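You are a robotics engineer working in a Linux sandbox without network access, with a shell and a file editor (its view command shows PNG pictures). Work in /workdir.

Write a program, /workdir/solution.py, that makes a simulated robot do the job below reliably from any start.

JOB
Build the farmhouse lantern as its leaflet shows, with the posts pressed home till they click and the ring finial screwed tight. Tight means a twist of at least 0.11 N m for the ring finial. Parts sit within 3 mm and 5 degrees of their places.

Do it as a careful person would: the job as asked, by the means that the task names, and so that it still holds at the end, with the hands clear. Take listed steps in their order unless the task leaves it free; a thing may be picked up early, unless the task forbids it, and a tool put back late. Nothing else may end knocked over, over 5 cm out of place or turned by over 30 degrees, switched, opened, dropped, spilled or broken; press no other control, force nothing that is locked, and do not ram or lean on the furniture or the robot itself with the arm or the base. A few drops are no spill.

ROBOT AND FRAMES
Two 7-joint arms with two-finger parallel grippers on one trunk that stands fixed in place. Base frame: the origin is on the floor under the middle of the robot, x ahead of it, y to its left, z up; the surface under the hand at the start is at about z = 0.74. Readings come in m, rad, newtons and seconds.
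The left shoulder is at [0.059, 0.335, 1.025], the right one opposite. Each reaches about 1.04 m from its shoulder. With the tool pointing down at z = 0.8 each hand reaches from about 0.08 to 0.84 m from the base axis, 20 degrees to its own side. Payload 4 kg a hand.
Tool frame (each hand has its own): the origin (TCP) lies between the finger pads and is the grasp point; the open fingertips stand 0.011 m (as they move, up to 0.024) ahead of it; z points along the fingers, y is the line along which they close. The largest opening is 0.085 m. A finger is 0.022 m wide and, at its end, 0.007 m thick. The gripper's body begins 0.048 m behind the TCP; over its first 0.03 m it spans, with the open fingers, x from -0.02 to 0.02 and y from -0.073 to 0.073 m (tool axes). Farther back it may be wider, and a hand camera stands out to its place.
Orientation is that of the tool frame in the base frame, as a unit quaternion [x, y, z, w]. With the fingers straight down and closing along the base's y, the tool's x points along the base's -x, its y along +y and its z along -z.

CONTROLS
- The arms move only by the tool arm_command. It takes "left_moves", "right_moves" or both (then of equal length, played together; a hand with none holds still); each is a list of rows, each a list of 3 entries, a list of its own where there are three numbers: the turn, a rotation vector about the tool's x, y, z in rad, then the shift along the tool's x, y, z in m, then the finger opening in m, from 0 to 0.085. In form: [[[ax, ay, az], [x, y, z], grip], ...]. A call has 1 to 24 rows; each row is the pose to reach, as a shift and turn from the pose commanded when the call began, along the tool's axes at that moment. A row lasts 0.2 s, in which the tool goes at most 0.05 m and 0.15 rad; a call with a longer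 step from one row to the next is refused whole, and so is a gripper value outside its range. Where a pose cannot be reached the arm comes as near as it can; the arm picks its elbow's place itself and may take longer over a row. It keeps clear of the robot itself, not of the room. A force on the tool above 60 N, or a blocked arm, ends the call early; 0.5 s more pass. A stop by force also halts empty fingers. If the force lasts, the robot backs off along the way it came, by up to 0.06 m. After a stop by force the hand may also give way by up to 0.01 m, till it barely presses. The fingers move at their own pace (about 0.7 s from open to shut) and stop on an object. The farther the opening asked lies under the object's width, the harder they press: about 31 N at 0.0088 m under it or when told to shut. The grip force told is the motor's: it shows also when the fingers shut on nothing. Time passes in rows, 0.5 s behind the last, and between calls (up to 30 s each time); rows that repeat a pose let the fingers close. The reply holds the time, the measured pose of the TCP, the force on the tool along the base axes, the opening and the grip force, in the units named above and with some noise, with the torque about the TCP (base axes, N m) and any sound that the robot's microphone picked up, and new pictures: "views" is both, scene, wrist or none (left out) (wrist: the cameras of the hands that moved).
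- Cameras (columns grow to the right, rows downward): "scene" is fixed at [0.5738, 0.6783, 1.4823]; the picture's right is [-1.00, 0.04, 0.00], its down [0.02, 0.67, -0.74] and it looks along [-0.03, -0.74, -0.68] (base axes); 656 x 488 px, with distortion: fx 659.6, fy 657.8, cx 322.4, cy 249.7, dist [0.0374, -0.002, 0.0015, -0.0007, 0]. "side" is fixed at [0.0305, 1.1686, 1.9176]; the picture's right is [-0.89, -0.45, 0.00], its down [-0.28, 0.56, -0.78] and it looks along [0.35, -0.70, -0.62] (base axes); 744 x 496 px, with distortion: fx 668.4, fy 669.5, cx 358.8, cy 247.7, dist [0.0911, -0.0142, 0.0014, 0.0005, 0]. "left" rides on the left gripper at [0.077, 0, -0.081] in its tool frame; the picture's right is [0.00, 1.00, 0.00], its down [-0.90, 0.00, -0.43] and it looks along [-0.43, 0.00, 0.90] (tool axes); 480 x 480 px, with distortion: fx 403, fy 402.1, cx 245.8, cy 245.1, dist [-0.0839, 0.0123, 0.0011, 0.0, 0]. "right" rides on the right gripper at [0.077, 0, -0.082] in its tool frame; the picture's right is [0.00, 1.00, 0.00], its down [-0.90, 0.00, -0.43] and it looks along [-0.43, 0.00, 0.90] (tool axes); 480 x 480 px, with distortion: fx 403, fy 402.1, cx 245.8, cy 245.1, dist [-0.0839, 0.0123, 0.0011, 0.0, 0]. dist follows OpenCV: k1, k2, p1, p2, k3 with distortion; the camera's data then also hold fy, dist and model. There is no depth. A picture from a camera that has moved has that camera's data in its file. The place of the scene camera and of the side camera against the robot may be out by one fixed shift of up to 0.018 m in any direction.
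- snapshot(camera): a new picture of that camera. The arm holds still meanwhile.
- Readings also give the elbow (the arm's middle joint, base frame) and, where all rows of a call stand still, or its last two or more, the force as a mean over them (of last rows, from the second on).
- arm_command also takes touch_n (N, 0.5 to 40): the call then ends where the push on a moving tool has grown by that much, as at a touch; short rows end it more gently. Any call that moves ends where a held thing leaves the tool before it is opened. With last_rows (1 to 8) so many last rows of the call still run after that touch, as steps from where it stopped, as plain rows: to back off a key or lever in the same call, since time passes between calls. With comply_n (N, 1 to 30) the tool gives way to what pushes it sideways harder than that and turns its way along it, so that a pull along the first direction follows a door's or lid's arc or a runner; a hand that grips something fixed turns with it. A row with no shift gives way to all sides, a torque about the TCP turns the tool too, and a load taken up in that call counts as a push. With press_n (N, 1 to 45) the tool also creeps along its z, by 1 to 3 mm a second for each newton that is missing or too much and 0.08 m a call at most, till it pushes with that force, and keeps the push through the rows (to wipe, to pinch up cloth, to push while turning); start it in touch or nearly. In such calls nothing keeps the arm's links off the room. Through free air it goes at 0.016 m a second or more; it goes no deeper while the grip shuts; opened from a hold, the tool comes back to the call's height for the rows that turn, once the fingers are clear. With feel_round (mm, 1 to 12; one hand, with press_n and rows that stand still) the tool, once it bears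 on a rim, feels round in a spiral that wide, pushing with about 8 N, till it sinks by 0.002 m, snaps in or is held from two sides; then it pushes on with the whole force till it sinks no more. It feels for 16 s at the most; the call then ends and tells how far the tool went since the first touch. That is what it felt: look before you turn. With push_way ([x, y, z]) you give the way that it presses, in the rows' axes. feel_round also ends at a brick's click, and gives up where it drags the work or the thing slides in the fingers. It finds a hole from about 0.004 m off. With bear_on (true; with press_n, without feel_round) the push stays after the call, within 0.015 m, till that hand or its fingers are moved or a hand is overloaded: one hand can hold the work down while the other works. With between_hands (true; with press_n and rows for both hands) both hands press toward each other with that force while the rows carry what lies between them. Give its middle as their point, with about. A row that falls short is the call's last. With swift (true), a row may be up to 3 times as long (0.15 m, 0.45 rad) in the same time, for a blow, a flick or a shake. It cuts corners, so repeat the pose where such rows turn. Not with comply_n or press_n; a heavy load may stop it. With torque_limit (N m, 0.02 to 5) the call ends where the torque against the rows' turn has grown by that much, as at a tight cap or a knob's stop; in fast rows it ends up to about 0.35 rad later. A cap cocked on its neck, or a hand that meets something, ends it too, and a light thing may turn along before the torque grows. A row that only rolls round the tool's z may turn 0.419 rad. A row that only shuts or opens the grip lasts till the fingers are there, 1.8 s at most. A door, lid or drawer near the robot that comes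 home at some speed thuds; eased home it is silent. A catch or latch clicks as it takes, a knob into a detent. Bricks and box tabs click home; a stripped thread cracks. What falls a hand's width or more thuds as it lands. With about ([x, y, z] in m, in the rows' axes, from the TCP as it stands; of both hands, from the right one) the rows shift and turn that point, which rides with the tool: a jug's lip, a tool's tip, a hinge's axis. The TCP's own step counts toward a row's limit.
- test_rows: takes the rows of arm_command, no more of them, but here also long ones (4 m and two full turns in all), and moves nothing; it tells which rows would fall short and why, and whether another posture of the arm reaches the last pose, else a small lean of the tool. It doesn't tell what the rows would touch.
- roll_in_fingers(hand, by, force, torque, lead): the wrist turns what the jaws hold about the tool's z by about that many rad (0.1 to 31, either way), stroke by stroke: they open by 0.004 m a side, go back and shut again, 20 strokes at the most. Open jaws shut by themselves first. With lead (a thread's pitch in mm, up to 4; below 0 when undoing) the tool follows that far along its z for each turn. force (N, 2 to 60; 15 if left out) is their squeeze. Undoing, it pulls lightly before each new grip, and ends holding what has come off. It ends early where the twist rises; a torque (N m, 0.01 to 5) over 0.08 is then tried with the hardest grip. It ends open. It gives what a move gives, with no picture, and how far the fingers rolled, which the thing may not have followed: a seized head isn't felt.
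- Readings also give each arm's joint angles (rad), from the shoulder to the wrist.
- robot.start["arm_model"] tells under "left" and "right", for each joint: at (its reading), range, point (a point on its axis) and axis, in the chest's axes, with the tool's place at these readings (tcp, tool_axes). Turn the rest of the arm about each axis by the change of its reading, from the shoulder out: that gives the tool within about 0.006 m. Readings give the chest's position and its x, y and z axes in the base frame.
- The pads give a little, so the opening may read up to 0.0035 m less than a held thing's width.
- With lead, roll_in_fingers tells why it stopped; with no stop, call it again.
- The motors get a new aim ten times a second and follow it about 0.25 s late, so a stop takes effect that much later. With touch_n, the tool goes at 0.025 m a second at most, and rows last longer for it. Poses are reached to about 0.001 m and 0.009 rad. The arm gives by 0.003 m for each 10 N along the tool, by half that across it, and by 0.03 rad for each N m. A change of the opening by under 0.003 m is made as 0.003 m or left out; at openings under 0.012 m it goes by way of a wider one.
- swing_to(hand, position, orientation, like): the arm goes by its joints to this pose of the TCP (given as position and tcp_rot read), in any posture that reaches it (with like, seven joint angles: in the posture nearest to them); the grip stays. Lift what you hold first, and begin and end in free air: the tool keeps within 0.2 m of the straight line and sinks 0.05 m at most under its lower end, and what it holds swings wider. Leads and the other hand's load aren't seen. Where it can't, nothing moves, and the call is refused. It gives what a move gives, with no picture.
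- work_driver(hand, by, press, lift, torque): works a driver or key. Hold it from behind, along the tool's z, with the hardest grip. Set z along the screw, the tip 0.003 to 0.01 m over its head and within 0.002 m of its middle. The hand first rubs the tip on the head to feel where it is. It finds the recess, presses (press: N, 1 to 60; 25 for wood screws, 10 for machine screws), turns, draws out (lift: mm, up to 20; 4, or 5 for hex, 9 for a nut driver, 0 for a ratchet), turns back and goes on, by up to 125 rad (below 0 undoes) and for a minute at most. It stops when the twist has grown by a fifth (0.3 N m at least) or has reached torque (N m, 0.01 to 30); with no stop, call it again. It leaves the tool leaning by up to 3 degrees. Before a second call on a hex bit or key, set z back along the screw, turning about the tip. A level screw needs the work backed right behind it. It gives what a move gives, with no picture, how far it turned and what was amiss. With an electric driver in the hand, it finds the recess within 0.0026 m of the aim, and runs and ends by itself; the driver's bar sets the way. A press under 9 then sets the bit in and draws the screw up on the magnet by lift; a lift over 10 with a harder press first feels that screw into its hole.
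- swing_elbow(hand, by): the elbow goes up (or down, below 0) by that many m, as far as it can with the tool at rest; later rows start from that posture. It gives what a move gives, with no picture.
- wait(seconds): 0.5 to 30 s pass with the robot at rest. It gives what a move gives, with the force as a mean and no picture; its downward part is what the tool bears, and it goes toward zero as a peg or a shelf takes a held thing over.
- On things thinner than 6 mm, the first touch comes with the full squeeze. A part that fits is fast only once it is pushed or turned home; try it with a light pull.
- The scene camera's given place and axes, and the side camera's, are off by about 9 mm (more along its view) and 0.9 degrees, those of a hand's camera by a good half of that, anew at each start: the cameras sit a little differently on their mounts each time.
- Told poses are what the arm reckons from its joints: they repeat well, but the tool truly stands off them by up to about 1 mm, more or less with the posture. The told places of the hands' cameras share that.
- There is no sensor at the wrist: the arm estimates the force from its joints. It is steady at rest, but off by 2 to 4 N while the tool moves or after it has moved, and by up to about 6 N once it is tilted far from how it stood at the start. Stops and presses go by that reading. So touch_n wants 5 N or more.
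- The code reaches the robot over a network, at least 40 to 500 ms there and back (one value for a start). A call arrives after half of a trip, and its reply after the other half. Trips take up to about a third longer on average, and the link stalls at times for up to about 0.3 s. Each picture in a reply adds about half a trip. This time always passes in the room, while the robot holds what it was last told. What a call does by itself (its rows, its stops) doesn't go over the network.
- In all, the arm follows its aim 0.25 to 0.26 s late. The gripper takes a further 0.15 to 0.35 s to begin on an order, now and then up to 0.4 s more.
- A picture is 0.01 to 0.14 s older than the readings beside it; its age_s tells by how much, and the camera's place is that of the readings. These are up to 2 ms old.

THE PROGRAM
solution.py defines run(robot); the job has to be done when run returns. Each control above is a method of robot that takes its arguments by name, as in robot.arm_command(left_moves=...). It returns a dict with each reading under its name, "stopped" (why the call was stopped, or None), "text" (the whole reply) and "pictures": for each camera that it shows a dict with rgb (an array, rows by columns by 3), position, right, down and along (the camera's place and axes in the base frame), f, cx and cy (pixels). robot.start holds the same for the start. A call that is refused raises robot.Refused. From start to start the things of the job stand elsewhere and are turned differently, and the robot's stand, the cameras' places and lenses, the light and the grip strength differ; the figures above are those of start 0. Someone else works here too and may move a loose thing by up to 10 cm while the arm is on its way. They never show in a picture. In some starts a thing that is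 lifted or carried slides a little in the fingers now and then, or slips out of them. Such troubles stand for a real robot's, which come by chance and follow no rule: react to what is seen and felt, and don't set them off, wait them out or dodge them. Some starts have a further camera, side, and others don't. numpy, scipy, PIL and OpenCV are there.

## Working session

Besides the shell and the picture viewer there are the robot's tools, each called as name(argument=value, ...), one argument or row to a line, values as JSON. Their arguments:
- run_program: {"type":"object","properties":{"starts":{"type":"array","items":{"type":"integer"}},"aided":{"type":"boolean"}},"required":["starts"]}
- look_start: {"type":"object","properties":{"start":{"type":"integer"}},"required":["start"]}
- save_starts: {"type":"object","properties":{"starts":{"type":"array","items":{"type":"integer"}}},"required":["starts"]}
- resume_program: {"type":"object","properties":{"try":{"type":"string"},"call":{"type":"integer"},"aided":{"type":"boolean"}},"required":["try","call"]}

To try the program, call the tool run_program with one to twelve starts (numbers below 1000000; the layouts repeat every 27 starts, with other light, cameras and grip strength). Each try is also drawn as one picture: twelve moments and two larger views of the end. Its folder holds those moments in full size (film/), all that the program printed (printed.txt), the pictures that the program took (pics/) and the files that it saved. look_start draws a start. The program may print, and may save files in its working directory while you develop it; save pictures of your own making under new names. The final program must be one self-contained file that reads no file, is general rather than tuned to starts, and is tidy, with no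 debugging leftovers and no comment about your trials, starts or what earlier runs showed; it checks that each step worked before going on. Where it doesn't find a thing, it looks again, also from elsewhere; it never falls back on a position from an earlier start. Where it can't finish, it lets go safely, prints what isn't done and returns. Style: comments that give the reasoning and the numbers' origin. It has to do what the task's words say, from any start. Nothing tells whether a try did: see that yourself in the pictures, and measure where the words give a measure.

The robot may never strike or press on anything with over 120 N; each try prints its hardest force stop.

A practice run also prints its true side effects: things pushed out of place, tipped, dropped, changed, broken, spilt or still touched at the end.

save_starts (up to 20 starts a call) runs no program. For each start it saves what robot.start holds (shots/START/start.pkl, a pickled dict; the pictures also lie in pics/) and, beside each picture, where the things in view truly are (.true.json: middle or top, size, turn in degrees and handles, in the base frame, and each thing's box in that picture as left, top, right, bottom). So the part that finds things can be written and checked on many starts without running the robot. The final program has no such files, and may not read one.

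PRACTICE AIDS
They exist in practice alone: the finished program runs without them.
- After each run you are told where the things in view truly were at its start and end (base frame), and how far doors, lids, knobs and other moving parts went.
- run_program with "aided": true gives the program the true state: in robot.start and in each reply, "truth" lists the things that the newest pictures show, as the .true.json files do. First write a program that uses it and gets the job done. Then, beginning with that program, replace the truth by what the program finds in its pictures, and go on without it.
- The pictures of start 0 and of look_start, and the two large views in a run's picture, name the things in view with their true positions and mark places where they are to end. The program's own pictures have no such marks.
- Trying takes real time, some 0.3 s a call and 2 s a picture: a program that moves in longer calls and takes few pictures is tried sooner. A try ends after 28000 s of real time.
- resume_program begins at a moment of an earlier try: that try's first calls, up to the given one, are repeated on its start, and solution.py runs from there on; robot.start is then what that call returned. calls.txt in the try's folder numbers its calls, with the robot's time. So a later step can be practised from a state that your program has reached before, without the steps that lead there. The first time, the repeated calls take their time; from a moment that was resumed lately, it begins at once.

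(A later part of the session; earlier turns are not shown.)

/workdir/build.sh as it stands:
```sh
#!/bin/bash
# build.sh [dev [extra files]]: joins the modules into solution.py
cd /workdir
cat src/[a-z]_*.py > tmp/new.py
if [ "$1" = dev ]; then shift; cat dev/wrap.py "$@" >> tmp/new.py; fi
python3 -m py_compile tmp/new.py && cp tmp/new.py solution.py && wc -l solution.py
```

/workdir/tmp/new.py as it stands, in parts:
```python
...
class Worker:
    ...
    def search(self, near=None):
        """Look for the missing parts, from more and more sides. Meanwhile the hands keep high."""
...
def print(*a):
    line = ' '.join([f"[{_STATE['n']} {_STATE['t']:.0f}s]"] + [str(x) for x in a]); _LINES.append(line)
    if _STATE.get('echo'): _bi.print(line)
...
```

```bash
cd /workdir && dev/lg 026_start139 0 110 190; python3 dev/res.py 025_start148 600
```

```text
[1 895s] approach right take lean 0 cam 86 at [ 0.51 -0.24  0.77] | leave lean 99 cam -135 at [ 0.65 -0.08  1.02]
[1 895s] viewpoint left lean 75 cam -40 at [0.55 0.03 1.08] 2.7s
[2 895s] refine_askew ring finial edges 0.93 colour [0.78 1.  ] moved [  6.7   10.14 -22.95  -2.7    9.4    0.22] 
[2 895s] ring finial: the ring finial lies otherwise than it seemed from afar
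[9 928s] follow_lantern True  0.4s
[13 948s] approach right take lean 25 cam 52 at [ 0.51 -0.26  0.78] | leave lean 0 cam 0 at [ 0.63 -0.38  0.78]
[14 948s] refine_askew ring finial edges 0.93 colour [0.78 1.  ] moved [ 0.08  0.19  0.04 -0.22  0.24  0.96] 
[16 951s] refine_askew ring finial edges 0.92 colour [0.81 0.93] moved [-0.01 -0.46  0.04  0.3  -0.18 -0.31] 
[18 953s] refine_askew ring finial edges 0.91 colour [0.75 0.76] moved [ 0.07 -0.03 -0.42 -0.07 -0.51 -0.15] 
[20 956s] take width 12.9 in hand [-0.    0.15  0.    0.04  0.   -0.71]
[33 968s] swing_to right False posture off [-0.2   0.04 -0.37 -0.01  0.35  0.04 -0.24] pose [ 0.11 -0.23  0.   -0.39  0.27  0.4 ]
[38 976s] refine_askew ring finial edges 0.91 colour [0.83 0.95] moved [-0.01 -1.74 -0.26  1.35  0.31 -0.29] 
[38 976s] move_aside ring finial to [ 0.6  -0.38  0.76] 
[40 982s] approach right take lean 0 cam 32 at [ 0.63 -0.36  0.77] | leave lean 99 cam -135 at [ 0.65 -0.08  1.02]
[40 982s] viewpoint left lean 55 cam -80 at [0.65 0.04 1.12] 2.7s
[42 990s] refine_askew ring finial edges 0.93 colour [0.86 1.  ] moved [ 0.01  0.08  0.    0.52  0.31 -0.27] 
[44 992s] refine_askew ring finial edges 0.92 colour [0.88 1.  ] moved [-0.01 -0.16 -0.03  0.   -0.2   0.08] 
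[46 994s] refine_askew ring finial edges 0.84 colour [0.81 1.  ] moved [-0.01 -0.02 -0.   -0.01 -0.22  0.03] 
[48 998s] take width 42.8 in hand [0.   0.08 0.   0.04 0.   0.11]
[62 1012s] swing_to right False posture off [-0.44  0.14 -0.64 -0.02  0.08  0.33  0.37] pose [-0.05 -0.    0.03 -0.07 -0.17  0.14]
[64 1012s] gauge_held ring finial agree 0.79 lantern 0.90 slid [ 0.59 -0.41 -0.1  -0.08  0.16  0.26] base [ 0.06  0.21  1.1  -0.71] 5.1s
[64 1012s] align feet [ 0.02 -0.43 32.58] turn [-0.36 -0.16 -0.  ] 
[68 1020s] gauge_held ring finial agree 0.81 lantern 0.87 slid [ 0.11  0.04 -0.02  0.04  0.03 -0.1 ] base [-0.04 -0.12  0.    0.09] 5.2s
[68 1020s] align feet [-0.53 -0.06  4.69] turn [ 0.15 -0.12  0.  ] 
[70 1028s] arm_command right stopped in row 7 (right hand)F [-0.1, 1.6, 2.9]
[70 1028s] sink feet [ 0.44 -0.01  0.35] turn [ 0.33 -0.11 -0.  ]
[72 1028s] gauge_held ring finial agree 0.76 lantern 0.88 slid [ 0.   -0.28 -0.07  0.14  0.   -0.13] base [ 0.02 -0.04 -0.09  0.08] 5.4s
[72 1028s] align feet [ 0.18 -0.19  0.29] turn [ 0.04 -0.16 -0.  ] 
[76 1037s] gauge_free ring finial True agree 0.89 lantern 0.87 base [-0.01  0.75  0.43 -0.  ] error [-0.26 -0.06  0.    0.11 -0.28  0.24] to go 6.14 yaw -44 
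[80 1051s] approach right take lean 0 cam -44 at [ 0.66 -0.06  1.03] | leave lean 0 cam -44 at [ 0.66 -0.06  1.03]
[80 1051s] viewpoint left lean 95 cam 180 at [ 0.49 -0.06  1.02] 1.6s
[86 1072s] roll -180  -> False at -110 z 1027.9 F [-1.4  1.7  2.2] M [-0.31 -0.34  0.01] open 60.5
[88 1072s] gauge_free ring finial True agree 0.85 lantern 0.88 base [ 0.03 -1.15 -1.68  0.32] error [ 0.02 -0.04 -0.    0.17  0.01  0.12] to go 6.02 yaw -43 
[91 1077s] press 7 at [ 660.4  -65.5 1029.4] F [0.9 2.9 7.9] M [-0.36 -0.1  -0.12]
[92 1082s] roll 120 {'press_n': 7, 'torque_limit': 0.45} -> False at 8 z 1028.7 F [0.  3.4 6.4] M [-0.46 -0.17 -0.04] open 6.7
[93 1087s] roll 92 {'press_n': 7, 'torque_limit': 0.45} -> False at 98 z 1028.3 F [-1.   2.   8.1] M [-0.3  -0.32  0.08] open 6.7
[94 1089s] press 7 at [ 660.2  -65.5 1028.3] F [-1.1  2.3  6.7] M [-0.29 -0.37  0.1 ]
[97 1095s] roll -180  -> False at -80 z 1029.3 F [1.  1.9 3.1] M [-0.35 -0.02  0.04] open 60.8
[99 1095s] gauge_free ring finial True agree 0.75 lantern 0.88 base [-0.37 -0.09 -0.73  0.03] error [ 0.02  0.09  0.    0.08 -0.02  0.02] to go 5.92 yaw 104 
[102 1100s] press 7 at [ 660.6  -65.4 1028.8] F [-1.6  3.   7.9] M [-0.64 -0.22  0.02]
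[103 1106s] roll 120 {'press_n': 7, 'torque_limit': 0.45} -> False at 38 z 1028.4 F [-1.4  2.1  7. ] M [-0.51 -0.22 -0.13] open 6.7
[104 1109s] roll 62 {'press_n': 7, 'torque_limit': 0.45} -> False at 99 z 1028.1 F [-1.7  1.   8.2] M [-0.08 -0.23  0.01] open 6.7
[105 1111s] press 7 at [ 660.7  -65.6 1028.1] F [-2.2  0.7  7.2] M [-0.07 -0.23  0.  ]
[108 1117s] roll -180  -> False at -79 z 1029.3 F [0.8 1.1 3. ] M [-0.13  0.1   0.  ] open 59.9
[110 1117s] gauge_free ring finial True agree 0.75 lantern 0.89 base [-0.05  0.17  0.12 -0.07] error [ 0.03 -0.16  0.   -0.04  0.    0.  ] to go 5.25 yaw 103 
2801 solution.py
resume at 600 aside ring finial
```

```bash
cd /workdir && for r in runs/0[12]*_*; do [ -f $r/log.txt ] && grep -n "left the tool\|slipped out\|isn't in the fingers" $r/log.txt | grep -v "     " | while read l; do n=$(echo "$l" | cut -d: -f1); echo "$(basename $r) $(echo $l | cut -c1-120)"; head -$n $r/log.txt | grep "take width" | tail -1 | cut -c1-40; done; done; echo; for r in runs/02[1-6]_*; do [ -f $r/log.txt ] && grep "gauge_held" $r/log.txt | python3 -c "
import sys,re
for l in sys.stdin:
    m=re.search(r'slid \[(.*?)\]',l);v=[float(x) for x in m[1].split()]
    if abs(v[1])>4 or abs(v[3])>3 or abs(v[5])>3: print('$(basename $r)',re.sub(' +',' ',l)[:110].strip())
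"; done
```

```text
021_start111 75:[136 285s] standing the finial up: stopped in row 4 (right hand): the held thing left the tool; the commanded pose is
[116 237s]      take width 42.8 in hand 
021_start116 212:[391 676s] post 4: stopped (left hand): the held thing left the tool; the commanded pose is now the measured one
[264 493s]      take width 19.9 in hand 
022_start111 272:[519 972s] ring finial: stopped (right hand): the held thing left the tool; the commanded pose is now the measured o
[518 968s]      take width 42.8 in hand 
022_start111 329:[634 1238s] ring finial: stopped in row 4 (right hand): the held thing left the tool; the commanded pose is now the 
[544 1046s]      take width 42.8 in hand
025_start141 140:[270 582s] pressing post 3 home: stopped in row 4 (left hand): the held thing left the tool; the commanded pose is n
[247 544s]      take width 19.9 in hand 

022_start111 [272 502s] gauge_held panel agree 0.87 lantern 0.91 slid [-0.08 -2.34 0.16 -6.53 -0.19 7.36] base [ 0.08 -0.59
022_start111 [397 727s] gauge_held panel agree 0.81 lantern 0.88 slid [-0.05 -0.35 -0.04 -6.1 -0.28 -0.21] base [ 0.03 0.93
022_start116 [49 123s] gauge_held candle holder agree 0.77 lantern 0.98 slid [-0.11 -4.31 -0.03 0.44 0.01 0.87] base [-0.09
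022_start120 [386 793s] gauge_held panel agree 0.81 lantern 0.87 slid [ 0.46 1.49 0.28 -6.42 0.08 17.16] base [-0.08 0.97 0
022_start124 [59 171s] gauge_held candle holder agree 0.50 lantern 0.98 slid [-0.15 1.73 0.07 -3.04 -0.16 1.71] base [-0.01
022_start124 [119 301s] gauge_held candle holder agree 0.66 lantern 0.98 slid [ 0.09 -2.89 0.01 4.52 0.01 -2.33] base [-0.0
022_start124 [125 308s] gauge_held candle holder agree 0.71 lantern 0.97 slid [ 0.36 -10.77 0.06 0. 0.14 0.78] base [-0. 0.
022_start124 [439 994s] gauge_held post agree 0.81 lantern 0.92 slid [-0.22 0.89 0.19 -1.68 0.35 6.12] base [-0.02 -0.12 -0
022_start124 [620 1291s] gauge_held panel agree 0.83 lantern 0.86 slid [ 0.08 -0.01 -0.61 0.31 0.81 3.83] base [-0.14 -0.32
022_start133 [338 643s] gauge_held panel agree 0.88 lantern 0.88 slid [ 0.07 0.06 -0.03 3.81 0.04 0.31] base [-0.12 -0.67 -
024_start116 [14 692s] gauge_held panel agree 0.87 lantern 0.86 slid [ 0.57 -4.3 0.18 1.31 0.08 -1.29] base [ 0.08 -0.36 0.
024_start116 [20 717s] gauge_held panel agree 0.88 lantern 0.86 slid [-0.71 -4.17 -0.34 2.4 -0.08 -0.51] base [ 0.22 -1.04
025_start141 [211 464s] gauge_held post agree 0.62 lantern 0.98 slid [ 2.33 2.77 0.42 -3.96 0. 5. ] base [ 0.07 -1.95 2.08
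025_start141 [217 472s] gauge_held post agree 0.75 lantern 0.98 slid [-1.99 -2.5 -0.72 3.36 -3.18 -2.33] base [ 0.03 -0.41
025_start141 [358 773s] gauge_held panel agree 0.75 lantern 0.90 slid [ 0.99 0.76 -0.53 -1.76 -1.6 3.82] base [ 0.09 -3.76
025_start149 [463 966s] gauge_held disc agree 0.62 lantern 0.92 slid [ -1.39 -14.16 -0.17 3.56 0.97 0.56] base [-0.04 0.14
```

```bash
cd /workdir && (OMP_NUM_THREADS=1 python3 dev/mock.py "[9,10,11]" > tmp/o1 2>&1 & OMP_NUM_THREADS=1 python3 dev/mock.py "[15,17,26]" > tmp/o2 2>&1; wait; cat tmp/o1 tmp/o2); ./build.sh dev
```

```text
layout 9 t 793 swings 83 short rows 0  cpu 33
layout 10 t 796 swings 84 short rows 0  cpu 32
layout 11 t 795 swings 83 short rows 0  cpu 29
layout 15 t 840 swings 85 short rows 5 ['approach', 'grip', 'play', 'call'] cpu 42
layout 17 t 823 swings 87 short rows 0  cpu 29
layout 26 t 828 swings 81 short rows 5 ['approach', 'grip', 'play', 'call'] cpu 29
2765 solution.py
```

run_program(
  starts=[171,172,173,177,179,188,167,178,183,175,162,186],
)

```text
start 171: the program ran to its end; ended at 1246 s after 590 calls; force stops 0; side effects: none; picture: runs/027_start171/film.png
truly, at the start (base frame, m): candle holder middle [0.49, -0.2, 0.762], turned 149.0 degrees; boxwood candle ring middle [0.739, -0.18, 0.757], turned -94.0 degrees; pillar candle middle [0.724, 0.02, 0.788], turned -148.0 degrees; cross panel middle [0.525, 0.305, 0.813], turned -90.0 degrees; cross panel middle [0.59, 0.305, 0.813], turned -90.0 degrees; cross panel middle [0.655, 0.305, 0.813], turned -90.0 degrees; cross panel middle [0.72, 0.305, 0.813], turned -90.0 degrees; top frame middle [0.652, -0.379, 0.761], turned 41.0 degrees; lantern roof middle [0.466, -0.338, 0.79], turned 71.0 degrees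; roof disc middle [0.505, 0.103, 0.762], turned -90.0 degrees; corner post middle [0.525, 0.175, 0.83], turned -90.0 degrees; corner post middle [0.59, 0.175, 0.83], turned -90.0 degrees; corner post middle [0.655, 0.175, 0.83], turned -90.0 degrees; corner post middle [0.72, 0.175, 0.83], turned -90.0 degrees; ring finial middle [0.487, -0.099, 0.756], turned -147.0 degrees; lantern base middle [0.61, -0.015, 0.761], turned -90.0 degrees
truly, at the end (base frame, m): candle holder middle [0.611, -0.015, 0.774], turned 166.0 degrees; boxwood candle ring middle [0.611, -0.015, 0.781], turned -79.0 degrees; pillar candle middle [0.61, -0.016, 0.804], turned -148.0 degrees; cross panel middle [0.558, -0.015, 0.837], turned -90.0 degrees; cross panel middle [0.61, 0.036, 0.837], turned 0.0 degrees; cross panel middle [0.61, -0.067, 0.837], turned 0.0 degrees; cross panel middle [0.663, -0.015, 0.837], turned -90.0 degrees; top frame middle [0.61, -0.016, 0.909], turned 90.0 degrees; lantern roof middle [0.61, -0.016, 0.949], turned 89.0 degrees; roof disc middle [0.61, -0.017, 0.978], turned -121.0 degrees; corner post middle [0.559, 0.037, 0.838], turned -90.0 degrees; corner post middle [0.663, 0.036, 0.838], turned -90.0 degrees; corner post middle [0.558, -0.067, 0.838], turned -90.0 degrees; corner post middle [0.662, -0.068, 0.838], turned -90.0 degrees; ring finial middle [0.61, -0.016, 1.01], turned 110.0 degrees
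mishaps 1 | [587 1231s] The lantern is built.

start 172: the program ran to its end; ended at 1442 s after 680 calls; force stops 0; side effects: none; picture: runs/027_start172/film.png
truly, at the start (base frame, m): candle holder middle [0.459, -0.157, 0.761], turned -154.0 degrees; boxwood candle ring middle [0.63, -0.205, 0.757], turned -90.0 degrees; pillar candle middle [0.737, -0.105, 0.788], turned -173.0 degrees; cross panel middle [0.525, 0.305, 0.813], turned -90.0 degrees; cross panel middle [0.59, 0.305, 0.813], turned -90.0 degrees; cross panel middle [0.655, 0.305, 0.813], turned -90.0 degrees; cross panel middle [0.72, 0.305, 0.813], turned -90.0 degrees; top frame middle [0.804, -0.346, 0.754], turned 73.0 degrees; lantern roof middle [0.477, -0.352, 0.79], turned -145.0 degrees; roof disc middle [0.505, 0.103, 0.762], turned -90.0 degrees; corner post middle [0.525, 0.175, 0.83], turned -90.0 degrees; corner post middle [0.59, 0.175, 0.83], turned -90.0 degrees; corner post middle [0.655, 0.175, 0.83], turned -90.0 degrees; corner post middle [0.72, 0.175, 0.83], turned -90.0 degrees; ring finial middle [0.61, -0.117, 0.756], turned 177.0 degrees; lantern base middle [0.61, -0.015, 0.761], turned -90.0 degrees
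truly, at the end (base frame, m): candle holder middle [0.612, -0.015, 0.774], turned 149.0 degrees; boxwood candle ring middle [0.611, -0.016, 0.781], turned -86.0 degrees; pillar candle middle [0.612, -0.015, 0.804], turned -158.0 degrees; cross panel middle [0.559, -0.015, 0.837], turned -90.0 degrees; cross panel middle [0.611, 0.038, 0.837], turned 0.0 degrees; cross panel middle [0.61, -0.066, 0.837], turned 0.0 degrees; cross panel middle [0.663, -0.014, 0.837], turned 90.0 degrees; top frame middle [0.61, -0.015, 0.909], turned 90.0 degrees; lantern roof middle [0.61, -0.015, 0.949], turned 180.0 degrees; roof disc middle [0.609, -0.016, 0.978], turned -121.0 degrees; corner post middle [0.559, 0.038, 0.838], turned -90.0 degrees; corner post middle [0.663, 0.038, 0.838], turned -90.0 degrees; corner post middle [0.559, -0.066, 0.838], turned -90.0 degrees; corner post middle [0.663, -0.066, 0.838], turned -90.0 degrees; ring finial middle [0.61, -0.015, 1.01], turned 131.0 degrees
mishaps 6 | [677 1427s] The lantern is built.

start 173: the program ran to its end; ended at 1420 s after 660 calls; force stops 0; side effects: none; picture: runs/027_start173/film.png
truly, at the start (base frame, m): candle holder middle [0.477, -0.206, 0.762], turned 1.0 degrees; boxwood candle ring middle [0.665, -0.217, 0.757], turned 21.0 degrees; pillar candle middle [0.753, -0.088, 0.788], turned -28.0 degrees; cross panel middle [0.525, 0.305, 0.813], turned -90.0 degrees; cross panel middle [0.59, 0.305, 0.813], turned -90.0 degrees; cross panel middle [0.655, 0.305, 0.813], turned -90.0 degrees; cross panel middle [0.72, 0.305, 0.813], turned -90.0 degrees; top frame middle [0.764, -0.383, 0.759], turned -147.0 degrees; lantern roof middle [0.481, -0.328, 0.79], turned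 71.0 degrees; roof disc middle [0.505, 0.103, 0.762], turned -90.0 degrees; corner post middle [0.525, 0.175, 0.83], turned -90.0 degrees; corner post middle [0.59, 0.175, 0.83], turned -90.0 degrees; corner post middle [0.655, 0.175, 0.83], turned -90.0 degrees; corner post middle [0.72, 0.175, 0.83], turned -90.0 degrees; ring finial middle [0.463, -0.131, 0.752], turned 89.0 degrees; lantern base middle [0.61, -0.015, 0.761], turned -90.0 degrees
truly, at the end (base frame, m): candle holder middle [0.611, -0.015, 0.774], turned 15.0 degrees; boxwood candle ring middle [0.611, -0.015, 0.781], turned 35.0 degrees; pillar candle middle [0.611, -0.015, 0.804], turned -14.0 degrees; cross panel middle [0.558, -0.015, 0.837], turned -90.0 degrees; cross panel middle [0.61, 0.037, 0.837], turned -1.0 degrees; cross panel middle [0.61, -0.067, 0.837], turned -1.0 degrees; cross panel middle [0.662, -0.016, 0.837], turned -90.0 degrees; top frame middle [0.611, -0.014, 0.909], turned 179.0 degrees; lantern roof middle [0.611, -0.014, 0.949], turned 88.0 degrees; roof disc middle [0.611, -0.014, 0.978], turned -121.0 degrees; corner post middle [0.559, 0.038, 0.838], turned -90.0 degrees; corner post middle [0.663, 0.037, 0.838], turned -90.0 degrees; corner post middle [0.558, -0.066, 0.838], turned -90.0 degrees; corner post middle [0.662, -0.067, 0.838], turned -90.0 degrees; ring finial middle [0.611, -0.014, 1.01], turned 16.0 degrees
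mishaps 3 | [657 1405s] The lantern is built.

start 177: the program ran to its end; ended at 1460 s after 611 calls; force stops 0; side effects: none; picture: runs/027_start177/film.png
truly, at the start (base frame, m): candle holder middle [0.555, -0.274, 0.762], turned 150.0 degrees; boxwood candle ring middle [0.675, -0.215, 0.757], turned -131.0 degrees; pillar candle middle [0.789, -0.276, 0.788], turned -139.0 degrees; cross panel middle [0.575, 0.255, 0.813], turned -90.0 degrees; cross panel middle [0.64, 0.255, 0.813], turned -90.0 degrees; cross panel middle [0.705, 0.255, 0.813], turned -90.0 degrees; cross panel middle [0.77, 0.255, 0.813], turned -90.0 degrees; top frame middle [0.818, -0.412, 0.759], turned -159.0 degrees; lantern roof middle [0.582, -0.465, 0.79], turned 42.0 degrees; roof disc middle [0.555, 0.053, 0.762], turned -90.0 degrees; corner post middle [0.575, 0.125, 0.83], turned -90.0 degrees; corner post middle [0.64, 0.125, 0.83], turned -90.0 degrees; corner post middle [0.705, 0.125, 0.83], turned -90.0 degrees; corner post middle [0.77, 0.125, 0.83], turned -90.0 degrees; ring finial middle [0.546, -0.129, 0.756], turned -111.0 degrees; lantern base middle [0.66, -0.065, 0.761], turned -90.0 degrees
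truly, at the end (base frame, m): candle holder middle [0.659, -0.066, 0.774], turned 180.0 degrees; boxwood candle ring middle [0.66, -0.067, 0.781], turned -117.0 degrees; pillar candle middle [0.659, -0.066, 0.804], turned -112.0 degrees; cross panel middle [0.711, -0.066, 0.837], turned -90.0 degrees; cross panel middle [0.66, -0.014, 0.837], turned 0.0 degrees; cross panel middle [0.659, -0.118, 0.837], turned -1.0 degrees; cross panel middle [0.607, -0.066, 0.837], turned -90.0 degrees; top frame middle [0.659, -0.066, 0.909], turned -90.0 degrees; lantern roof middle [0.659, -0.066, 0.949], turned 88.0 degrees; roof disc middle [0.659, -0.066, 0.978], turned -136.0 degrees; corner post middle [0.608, -0.013, 0.838], turned -90.0 degrees; corner post middle [0.608, -0.117, 0.838], turned -90.0 degrees; corner post middle [0.712, -0.014, 0.838], turned -91.0 degrees; corner post middle [0.712, -0.118, 0.838], turned -90.0 degrees; ring finial middle [0.659, -0.066, 1.01], turned 101.0 degrees
mishaps 2 | [608 1444s] The lantern is built.

start 179: the program ran to its end; ended at 1322 s after 650 calls; force stops 0; side effects: none; picture: runs/027_start179/film.png
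truly, at the start (base frame, m): candle holder middle [0.543, -0.334, 0.762], turned 88.0 degrees; boxwood candle ring middle [0.694, -0.258, 0.757], turned 36.0 degrees; pillar candle middle [0.735, -0.035, 0.788], turned -20.0 degrees; cross panel middle [0.525, 0.205, 0.813], turned -90.0 degrees; cross panel middle [0.59, 0.205, 0.813], turned -90.0 degrees; cross panel middle [0.655, 0.205, 0.813], turned -90.0 degrees; cross panel middle [0.72, 0.205, 0.813], turned -90.0 degrees; top frame middle [0.78, -0.432, 0.758], turned 119.0 degrees; lantern roof middle [0.522, -0.483, 0.79], turned 29.0 degrees; roof disc middle [0.505, 0.003, 0.762], turned -90.0 degrees; corner post middle [0.525, 0.075, 0.83], turned -90.0 degrees; corner post middle [0.59, 0.075, 0.83], turned -90.0 degrees; corner post middle [0.655, 0.075, 0.83], turned -90.0 degrees; corner post middle [0.72, 0.075, 0.83], turned -90.0 degrees; ring finial middle [0.645, -0.395, 0.756], turned -23.0 degrees; lantern base middle [0.61, -0.115, 0.761], turned -90.0 degrees
truly, at the end (base frame, m): candle holder middle [0.611, -0.115, 0.774], turned 103.0 degrees; boxwood candle ring middle [0.61, -0.113, 0.781], turned 51.0 degrees; pillar candle middle [0.612, -0.115, 0.804], turned -49.0 degrees; cross panel middle [0.663, -0.114, 0.837], turned -91.0 degrees; cross panel middle [0.559, -0.115, 0.837], turned -90.0 degrees; cross panel middle [0.611, -0.063, 0.837], turned 0.0 degrees; cross panel middle [0.61, -0.167, 0.837], turned 0.0 degrees; top frame middle [0.611, -0.114, 0.909], turned 89.0 degrees; lantern roof middle [0.611, -0.114, 0.949], turned 88.0 degrees; roof disc middle [0.611, -0.115, 0.978], turned -137.0 degrees; corner post middle [0.559, -0.062, 0.838], turned -90.0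 degrees; corner post middle [0.559, -0.166, 0.838], turned -180.0 degrees; corner post middle [0.663, -0.063, 0.838], turned -90.0 degrees; corner post middle [0.663, -0.167, 0.838], turned -91.0 degrees; ring finial middle [0.611, -0.114, 1.01], turned 112.0 degrees
mishaps 1 | [647 1308s] The lantern is built.

start 188: the program ran to its end; ended at 2076 s after 837 calls; force stops 0; side effects: none; picture: runs/027_start188/film.png
truly, at the start (base frame, m): candle holder middle [0.666, -0.44, 0.762], turned 131.0 degrees; boxwood candle ring middle [0.719, -0.251, 0.757], turned -21.0 degrees; pillar candle middle [0.77, -0.041, 0.788], turned -174.0 degrees; cross panel middle [0.575, 0.255, 0.813], turned -90.0 degrees; cross panel middle [0.64, 0.255, 0.813], turned -90.0 degrees; cross panel middle [0.705, 0.255, 0.813], turned -90.0 degrees; cross panel middle [0.77, 0.255, 0.813], turned -90.0 degrees; top frame middle [0.814, -0.428, 0.759], turned 46.0 degrees; lantern roof middle [0.535, -0.439, 0.79], turned 175.0 degrees; roof disc middle [0.555, 0.053, 0.762], turned -90.0 degrees; corner post middle [0.575, 0.125, 0.83], turned -90.0 degrees; corner post middle [0.64, 0.125, 0.83], turned -90.0 degrees; corner post middle [0.705, 0.125, 0.83], turned -90.0 degrees; corner post middle [0.77, 0.125, 0.83], turned -90.0 degrees; ring finial middle [0.596, -0.184, 0.756], turned 84.0 degrees; lantern base middle [0.66, -0.065, 0.761], turned -90.0 degrees
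truly, at the end (base frame, m): candle holder middle [0.659, -0.063, 0.774], turned -138.0 degrees; boxwood candle ring middle [0.66, -0.064, 0.781], turned -7.0 degrees; pillar candle middle [0.659, -0.063, 0.804], turned -159.0 degrees; cross panel middle [0.712, -0.064, 0.837], turned -90.0 degrees; cross panel middle [0.659, -0.012, 0.837], turned 0.0 degrees; cross panel middle [0.66, -0.116, 0.837], turned 0.0 degrees; cross panel middle [0.608, -0.065, 0.837], turned -90.0 degrees; top frame middle [0.66, -0.064, 0.909], turned -1.0 degrees; lantern roof middle [0.659, -0.065, 0.949], turned 179.0 degrees; roof disc middle [0.659, -0.066, 0.978], turned -136.0 degrees; corner post middle [0.608, -0.012, 0.838], turned -90.0 degrees; corner post middle [0.608, -0.116, 0.838], turned -90.0 degrees; corner post middle [0.712, -0.012, 0.838], turned -90.0 degrees; corner post middle [0.712, -0.116, 0.838], turned -90.0 degrees; ring finial middle [0.659, -0.065, 1.01], turned 112.0 degrees
mishaps 10 | [834 2060s] The lantern is built.

start 167: the program ran to its end; ended at 1633 s after 678 calls; force stops 0; side effects: none; picture: runs/027_start167/film.png
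truly, at the start (base frame, m): candle holder middle [0.525, -0.21, 0.762], turned -79.0 degrees; boxwood candle ring middle [0.68, -0.205, 0.757], turned -90.0 degrees; pillar candle middle [0.767, -0.234, 0.788], turned -157.0 degrees; cross panel middle [0.575, 0.305, 0.813], turned -90.0 degrees; cross panel middle [0.64, 0.305, 0.813], turned -90.0 degrees; cross panel middle [0.705, 0.305, 0.813], turned -90.0 degrees; cross panel middle [0.77, 0.305, 0.813], turned -90.0 degrees; top frame middle [0.755, -0.35, 0.763], turned -90.0 degrees; lantern roof middle [0.578, -0.451, 0.788], turned -22.0 degrees; roof disc middle [0.555, 0.103, 0.762], turned -90.0 degrees; corner post middle [0.575, 0.175, 0.83], turned -90.0 degrees; corner post middle [0.64, 0.175, 0.83], turned -90.0 degrees; corner post middle [0.705, 0.175, 0.83], turned -90.0 degrees; corner post middle [0.77, 0.175, 0.83], turned -90.0 degrees; ring finial middle [0.503, -0.146, 0.75], turned 164.0 degrees; lantern base middle [0.66, -0.015, 0.761], turned -90.0 degrees
truly, at the end (base frame, m): candle holder middle [0.659, -0.017, 0.774], turned -39.0 degrees; boxwood candle ring middle [0.659, -0.017, 0.781], turned -62.0 degrees; pillar candle middle [0.659, -0.017, 0.804], turned -143.0 degrees; cross panel middle [0.711, -0.018, 0.837], turned -91.0 degrees; cross panel middle [0.66, 0.035, 0.837], turned -1.0 degrees; cross panel middle [0.659, -0.069, 0.837], turned -1.0 degrees; cross panel middle [0.607, -0.016, 0.837], turned -91.0 degrees; top frame middle [0.658, -0.017, 0.909], turned -91.0 degrees; lantern roof middle [0.658, -0.018, 0.949], turned -1.0 degrees; roof disc middle [0.657, -0.018, 0.978], turned -32.0 degrees; corner post middle [0.608, 0.036, 0.838], turned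 -92.0 degrees; corner post middle [0.712, 0.034, 0.838], turned -91.0 degrees; corner post middle [0.606, -0.068, 0.838], turned -91.0 degrees; corner post middle [0.71, -0.07, 0.838], turned -91.0 degrees; ring finial middle [0.658, -0.018, 1.01], turned 83.0 degrees
mishaps 5 | [675 1619s] The lantern is built.

start 178: the program ran to its end; ended at 1236 s after 625 calls; force stops 0; side effects: none; picture: runs/027_start178/film.png
truly, at the start (base frame, m): candle holder middle [0.508, -0.075, 0.76], turned -124.0 degrees; boxwood candle ring middle [0.68, -0.1, 0.757], turned 170.0 degrees; pillar candle middle [0.799, -0.02, 0.788], turned 132.0 degrees; cross panel middle [0.575, 0.355, 0.813], turned -90.0 degrees; cross panel middle [0.64, 0.355, 0.813], turned -90.0 degrees; cross panel middle [0.705, 0.355, 0.813], turned -90.0 degrees; cross panel middle [0.77, 0.355, 0.813], turned -90.0 degrees; top frame middle [0.814, -0.319, 0.759], turned -59.0 degrees; lantern roof middle [0.534, -0.291, 0.79], turned -180.0 degrees; roof disc middle [0.555, 0.153, 0.762], turned -90.0 degrees; corner post middle [0.575, 0.225, 0.83], turned -90.0 degrees; corner post middle [0.64, 0.225, 0.83], turned -90.0 degrees; corner post middle [0.705, 0.225, 0.83], turned -90.0 degrees; corner post middle [0.77, 0.225, 0.83], turned -90.0 degrees; ring finial middle [0.538, 0.225, 0.776], turned 87.0 degrees; lantern base middle [0.66, 0.035, 0.761], turned -90.0 degrees
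truly, at the end (base frame, m): candle holder middle [0.658, 0.032, 0.774], turned 128.0 degrees; boxwood candle ring middle [0.656, 0.032, 0.781], turned -156.0 degrees; pillar candle middle [0.658, 0.032, 0.804], turned 122.0 degrees; cross panel middle [0.709, 0.034, 0.837], turned 93.0 degrees; cross panel middle [0.654, 0.084, 0.837], turned -177.0 degrees; cross panel middle [0.659, -0.02, 0.837], turned -177.0 degrees; cross panel middle [0.605, 0.029, 0.837], turned 93.0 degrees; top frame middle [0.657, 0.032, 0.909], turned 2.0 degrees; lantern roof middle [0.658, 0.033, 0.949], turned 91.0 degrees; roof disc middle [0.657, 0.033, 0.978], turned -121.0 degrees; corner post middle [0.707, 0.087, 0.838], turned -88.0 degrees; corner post middle [0.603, 0.082, 0.838], turned -87.0 degrees; corner post middle [0.712, -0.017, 0.838], turned -87.0 degrees; corner post middle [0.608, -0.022, 0.838], turned -88.0 degrees; ring finial middle [0.658, 0.033, 1.01], turned 157.0 degrees
mishaps 1 | [622 1221s] The lantern is built.

start 183: the program ran to its end; ended at 1214 s after 582 calls; force stops 0; side effects: none; picture: runs/027_start183/film.png
truly, at the start (base frame, m): candle holder middle [0.52, -0.205, 0.762], turned -90.0 degrees; boxwood candle ring middle [0.652, -0.201, 0.757], turned -96.0 degrees; pillar candle middle [0.758, -0.207, 0.788], turned 4.0 degrees; cross panel middle [0.525, 0.305, 0.813], turned -90.0 degrees; cross panel middle [0.59, 0.305, 0.813], turned -90.0 degrees; cross panel middle [0.655, 0.305, 0.813], turned -90.0 degrees; cross panel middle [0.72, 0.305, 0.813], turned -90.0 degrees; top frame middle [0.742, -0.419, 0.759], turned -161.0 degrees; lantern roof middle [0.497, -0.375, 0.79], turned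 -155.0 degrees; roof disc middle [0.505, 0.103, 0.762], turned -90.0 degrees; corner post middle [0.525, 0.175, 0.83], turned -90.0 degrees; corner post middle [0.59, 0.175, 0.83], turned -90.0 degrees; corner post middle [0.655, 0.175, 0.83], turned -90.0 degrees; corner post middle [0.72, 0.175, 0.83], turned -90.0 degrees; ring finial middle [0.5, -0.133, 0.776], turned -90.0 degrees; lantern base middle [0.61, -0.015, 0.761], turned -90.0 degrees
truly, at the end (base frame, m): candle holder middle [0.611, -0.015, 0.774], turned -60.0 degrees; boxwood candle ring middle [0.61, -0.014, 0.781], turned -81.0 degrees; pillar candle middle [0.61, -0.015, 0.804], turned 18.0 degrees; cross panel middle [0.559, -0.015, 0.837], turned -90.0 degrees; cross panel middle [0.611, 0.037, 0.837], turned 0.0 degrees; cross panel middle [0.611, -0.067, 0.837], turned 0.0 degrees; cross panel middle [0.662, -0.016, 0.837], turned -90.0 degrees; top frame middle [0.611, -0.015, 0.909], turned 179.0 degrees; lantern roof middle [0.611, -0.015, 0.949], turned 179.0 degrees; roof disc middle [0.611, -0.015, 0.978], turned -121.0 degrees; corner post middle [0.559, 0.037, 0.838], turned -90.0 degrees; corner post middle [0.663, 0.037, 0.838], turned -90.0 degrees; corner post middle [0.559, -0.067, 0.838], turned -89.0 degrees; corner post middle [0.663, -0.067, 0.838], turned -89.0 degrees; ring finial middle [0.611, -0.015, 1.01], turned -178.0 degrees
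mishaps 1 | [579 1195s] The lantern is built.

start 175: the program ran to its end; ended at 1519 s after 636 calls; force stops 0; side effects: none; picture: runs/027_start175/film.png
truly, at the start (base frame, m): candle holder middle [0.525, -0.286, 0.762], turned -64.0 degrees; boxwood candle ring middle [0.724, -0.247, 0.757], turned -10.0 degrees; pillar candle middle [0.784, -0.118, 0.788], turned -21.0 degrees; cross panel middle [0.575, 0.255, 0.813], turned -90.0 degrees; cross panel middle [0.64, 0.255, 0.813], turned -90.0 degrees; cross panel middle [0.705, 0.255, 0.813], turned -90.0 degrees; cross panel middle [0.77, 0.255, 0.813], turned -90.0 degrees; top frame middle [0.749, -0.494, 0.758], turned 39.0 degrees; lantern roof middle [0.549, -0.497, 0.789], turned -129.0 degrees; roof disc middle [0.555, 0.053, 0.762], turned -90.0 degrees; corner post middle [0.575, 0.125, 0.83], turned -90.0 degrees; corner post middle [0.64, 0.125, 0.83], turned -90.0 degrees; corner post middle [0.705, 0.125, 0.83], turned -90.0 degrees; corner post middle [0.77, 0.125, 0.83], turned -90.0 degrees; ring finial middle [0.528, -0.189, 0.756], turned -146.0 degrees; lantern base middle [0.66, -0.065, 0.761], turned -90.0 degrees
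truly, at the end (base frame, m): candle holder middle [0.66, -0.064, 0.774], turned -33.0 degrees; boxwood candle ring middle [0.661, -0.065, 0.781], turned 5.0 degrees; pillar candle middle [0.659, -0.064, 0.804], turned -5.0 degrees; cross panel middle [0.712, -0.065, 0.837], turned -90.0 degrees; cross panel middle [0.66, -0.013, 0.837], turned 0.0 degrees; cross panel middle [0.661, -0.117, 0.837], turned 0.0 degrees; cross panel middle [0.609, -0.065, 0.837], turned -90.0 degrees; top frame middle [0.66, -0.065, 0.909], turned 89.0 degrees; lantern roof middle [0.66, -0.065, 0.949], turned -92.0 degrees; roof disc middle [0.661, -0.066, 0.978], turned -136.0 degrees; corner post middle [0.609, -0.013, 0.838], turned -91.0 degrees; corner post middle [0.608, -0.117, 0.838], turned -91.0 degrees; corner post middle [0.713, -0.013, 0.838], turned -90.0 degrees; corner post middle [0.712, -0.117, 0.838], turned -90.0 degrees; ring finial middle [0.66, -0.065, 1.01], turned 120.0 degrees
mishaps 1 | [633 1502s] The lantern is built.

start 162: the program ran to its end; ended at 1370 s after 600 calls; force stops 0; side effects: none; picture: runs/027_start162/film.png
truly, at the start (base frame, m): candle holder middle [0.534, -0.257, 0.762], turned 81.0 degrees; boxwood candle ring middle [0.68, -0.255, 0.757], turned -90.0 degrees; pillar candle middle [0.789, -0.156, 0.788], turned 70.0 degrees; cross panel middle [0.575, 0.255, 0.813], turned -90.0 degrees; cross panel middle [0.64, 0.255, 0.813], turned -90.0 degrees; cross panel middle [0.705, 0.255, 0.813], turned -90.0 degrees; cross panel middle [0.77, 0.255, 0.813], turned -90.0 degrees; top frame middle [0.833, -0.427, 0.757], turned 83.0 degrees; lantern roof middle [0.561, -0.389, 0.79], turned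 15.0 degrees; roof disc middle [0.555, 0.053, 0.762], turned -90.0 degrees; corner post middle [0.575, 0.125, 0.83], turned -90.0 degrees; corner post middle [0.64, 0.125, 0.83], turned -90.0 degrees; corner post middle [0.705, 0.125, 0.83], turned -90.0 degrees; corner post middle [0.77, 0.125, 0.83], turned -90.0 degrees; ring finial middle [0.659, -0.176, 0.756], turned -23.0 degrees; lantern base middle [0.66, -0.065, 0.761], turned -90.0 degrees
truly, at the end (base frame, m): candle holder middle [0.659, -0.065, 0.774], turned 96.0 degrees; boxwood candle ring middle [0.661, -0.067, 0.781], turned -75.0 degrees; pillar candle middle [0.658, -0.065, 0.804], turned 82.0 degrees; cross panel middle [0.712, -0.066, 0.837], turned -90.0 degrees; cross panel middle [0.659, -0.013, 0.837], turned 0.0 degrees; cross panel middle [0.659, -0.117, 0.837], turned 0.0 degrees; cross panel middle [0.608, -0.066, 0.837], turned -90.0 degrees; top frame middle [0.659, -0.066, 0.909], turned 90.0 degrees; lantern roof middle [0.659, -0.066, 0.949], turned -1.0 degrees; roof disc middle [0.658, -0.066, 0.978], turned -136.0 degrees; corner post middle [0.608, -0.013, 0.838], turned -90.0 degrees; corner post middle [0.608, -0.117, 0.838], turned -89.0 degrees; corner post middle [0.712, -0.013, 0.838], turned -90.0 degrees; corner post middle [0.712, -0.117, 0.838], turned -90.0 degrees; ring finial middle [0.659, -0.066, 1.01], turned 109.0 degrees
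mishaps 1 | [597 1354s] The lantern is built.

start 186: the program ran to its end; ended at 1289 s after 644 calls; force stops 0; side effects: none; picture: runs/027_start186/film.png
truly, at the start (base frame, m): candle holder middle [0.496, -0.183, 0.762], turned -90.0 degrees; boxwood candle ring middle [0.612, -0.12, 0.757], turned -136.0 degrees; pillar candle middle [0.747, -0.083, 0.788], turned -150.0 degrees; cross panel middle [0.525, 0.355, 0.813], turned -90.0 degrees; cross panel middle [0.59, 0.355, 0.813], turned -90.0 degrees; cross panel middle [0.655, 0.355, 0.813], turned -90.0 degrees; cross panel middle [0.72, 0.355, 0.813], turned -90.0 degrees; top frame middle [0.685, -0.299, 0.763], turned -172.0 degrees; lantern roof middle [0.502, -0.327, 0.79], turned -62.0 degrees; roof disc middle [0.505, 0.153, 0.762], turned -90.0 degrees; corner post middle [0.525, 0.225, 0.83], turned -90.0 degrees; corner post middle [0.59, 0.225, 0.83], turned -90.0 degrees; corner post middle [0.655, 0.225, 0.83], turned -90.0 degrees; corner post middle [0.72, 0.225, 0.83], turned -90.0 degrees; ring finial middle [0.487, -0.034, 0.756], turned -62.0 degrees; lantern base middle [0.61, 0.035, 0.761], turned -90.0 degrees
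truly, at the end (base frame, m): candle holder middle [0.611, 0.035, 0.774], turned -75.0 degrees; boxwood candle ring middle [0.61, 0.035, 0.781], turned -106.0 degrees; pillar candle middle [0.61, 0.035, 0.804], turned -136.0 degrees; cross panel middle [0.663, 0.034, 0.837], turned -90.0 degrees; cross panel middle [0.611, 0.086, 0.837], turned 180.0 degrees; cross panel middle [0.611, -0.018, 0.837], turned 179.0 degrees; cross panel middle [0.559, 0.035, 0.837], turned 90.0 degrees; top frame middle [0.611, 0.034, 0.909], turned 179.0 degrees; lantern roof middle [0.611, 0.034, 0.949], turned -91.0 degrees; roof disc middle [0.611, 0.033, 0.978], turned -122.0 degrees; corner post middle [0.663, 0.086, 0.838], turned -90.0 degrees; corner post middle [0.663, -0.018, 0.838], turned -90.0 degrees; corner post middle [0.559, 0.087, 0.838], turned -90.0 degrees; corner post middle [0.559, -0.017, 0.838], turned -90.0 degrees; ring finial middle [0.611, 0.034, 1.01], turned 64.0 degrees
mishaps 2 | [642 1276s] The lantern is built.
```

```bash
cd /workdir; ls; ls runs | tail -20; cp -r src old/src_027 2>/dev/null; wc -l src/*.py
```

```text
build.sh
dev
old
pics
runs
shots
solution.py
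src
start0
tmp
024_start116
025_start137
025_start139
025_start140
025_start141
025_start148
025_start149
026_start139
027_start162
027_start167
027_start171
027_start172
027_start173
027_start175
027_start177
027_start178
027_start179
027_start183
027_start186
027_start188
   292 src/a_geom.py
   243 src/b_view.py
   225 src/c_parts.py
   333 src/d_arm.py
   116 src/e_find.py
   280 src/f_scene.py
   259 src/g_plan.py
   157 src/h_align.py
   423 src/i_work.py
   338 src/j_job.py
  2666 total
```

```bash
cd /workdir; for s in 172 173 177 188 167 186 178; do echo "== $s"; grep -v "     \|done:" runs/027_start$s/log.txt | cut -c1-220; cat runs/027_start$s/printed.txt | tail -5 | cut -c1-200; done; ls runs/027_start188
```

```text
== 172
[145 288s] pressing post 1 home: stopped in row 5 (left hand): the held thing left the tool; the commanded pose is now the measured one
[265 504s] panel 1: the panel lies otherwise than it seemed from afar
[309 619s] panel 2: the panel lies otherwise than it seemed from afar
[320 662s] panel 2: the panel lies otherwise than it seemed from afar
[337 725s] panel 2: the panel is no longer where it was
[677 1427s] The lantern is built.
mishaps 6 | [677 1427s] The lantern is built.
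== 173
[352 675s] panel 4: stopped in row 6 (left hand): the held thing left the tool; the commanded pose is now the measured one
[488 1022s] ring finial: the ring finial is no longer where it was
[657 1405s] The lantern is built.
mishaps 3 | [657 1405s] The lantern is built.
== 177
[24 115s] candle holder: the candle holder is no longer where it was
[608 1444s] The lantern is built.
mishaps 2 | [608 1444s] The lantern is built.
== 188
[29 125s] candle holder: stopped (right hand): the held thing left the tool; the commanded pose is now the measured one
[44 179s] candle holder: the candle holder is no longer where it was
[58 230s] candle holder: the candle holder is no longer where it was
[72 286s] candle holder: the candle holder can't be put on a bare spot
[84 345s] candle holder: the candle holder can't be put on a bare spot
[102 422s] candle holder: the candle holder is no longer where it was
[242 684s] candle: the candle doesn't sit right
[341 893s] post 2: the post lies otherwise than it seemed from afar
[351 929s] post 2: the post lies otherwise than it seemed from afar
[834 2060s] The lantern is built.
mishaps 10 | [834 2060s] The lantern is built.
== 167
[107 276s] post 1: the post lies otherwise than it seemed from afar
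[154 377s] post 2: the post is no longer where it was
[239 567s] post 4: the post lies otherwise than it seemed from afar
[482 1148s] ring finial: the ring finial lies otherwise than it seemed from afar
[675 1619s] The lantern is built.
mishaps 5 | [675 1619s] The lantern is built.
== 186
[339 624s] panel 4: stopped (left hand): the held thing left the tool; the commanded pose is now the measured one
[642 1276s] The lantern is built.
mishaps 2 | [642 1276s] The lantern is built.
== 178
[622 1221s] The lantern is built.
mishaps 1 | [622 1221s] The lantern is built.
calls.txt
film
film.png
log.pkl
log.txt
pics
printed.txt
snaps.pkl
solution.py
```

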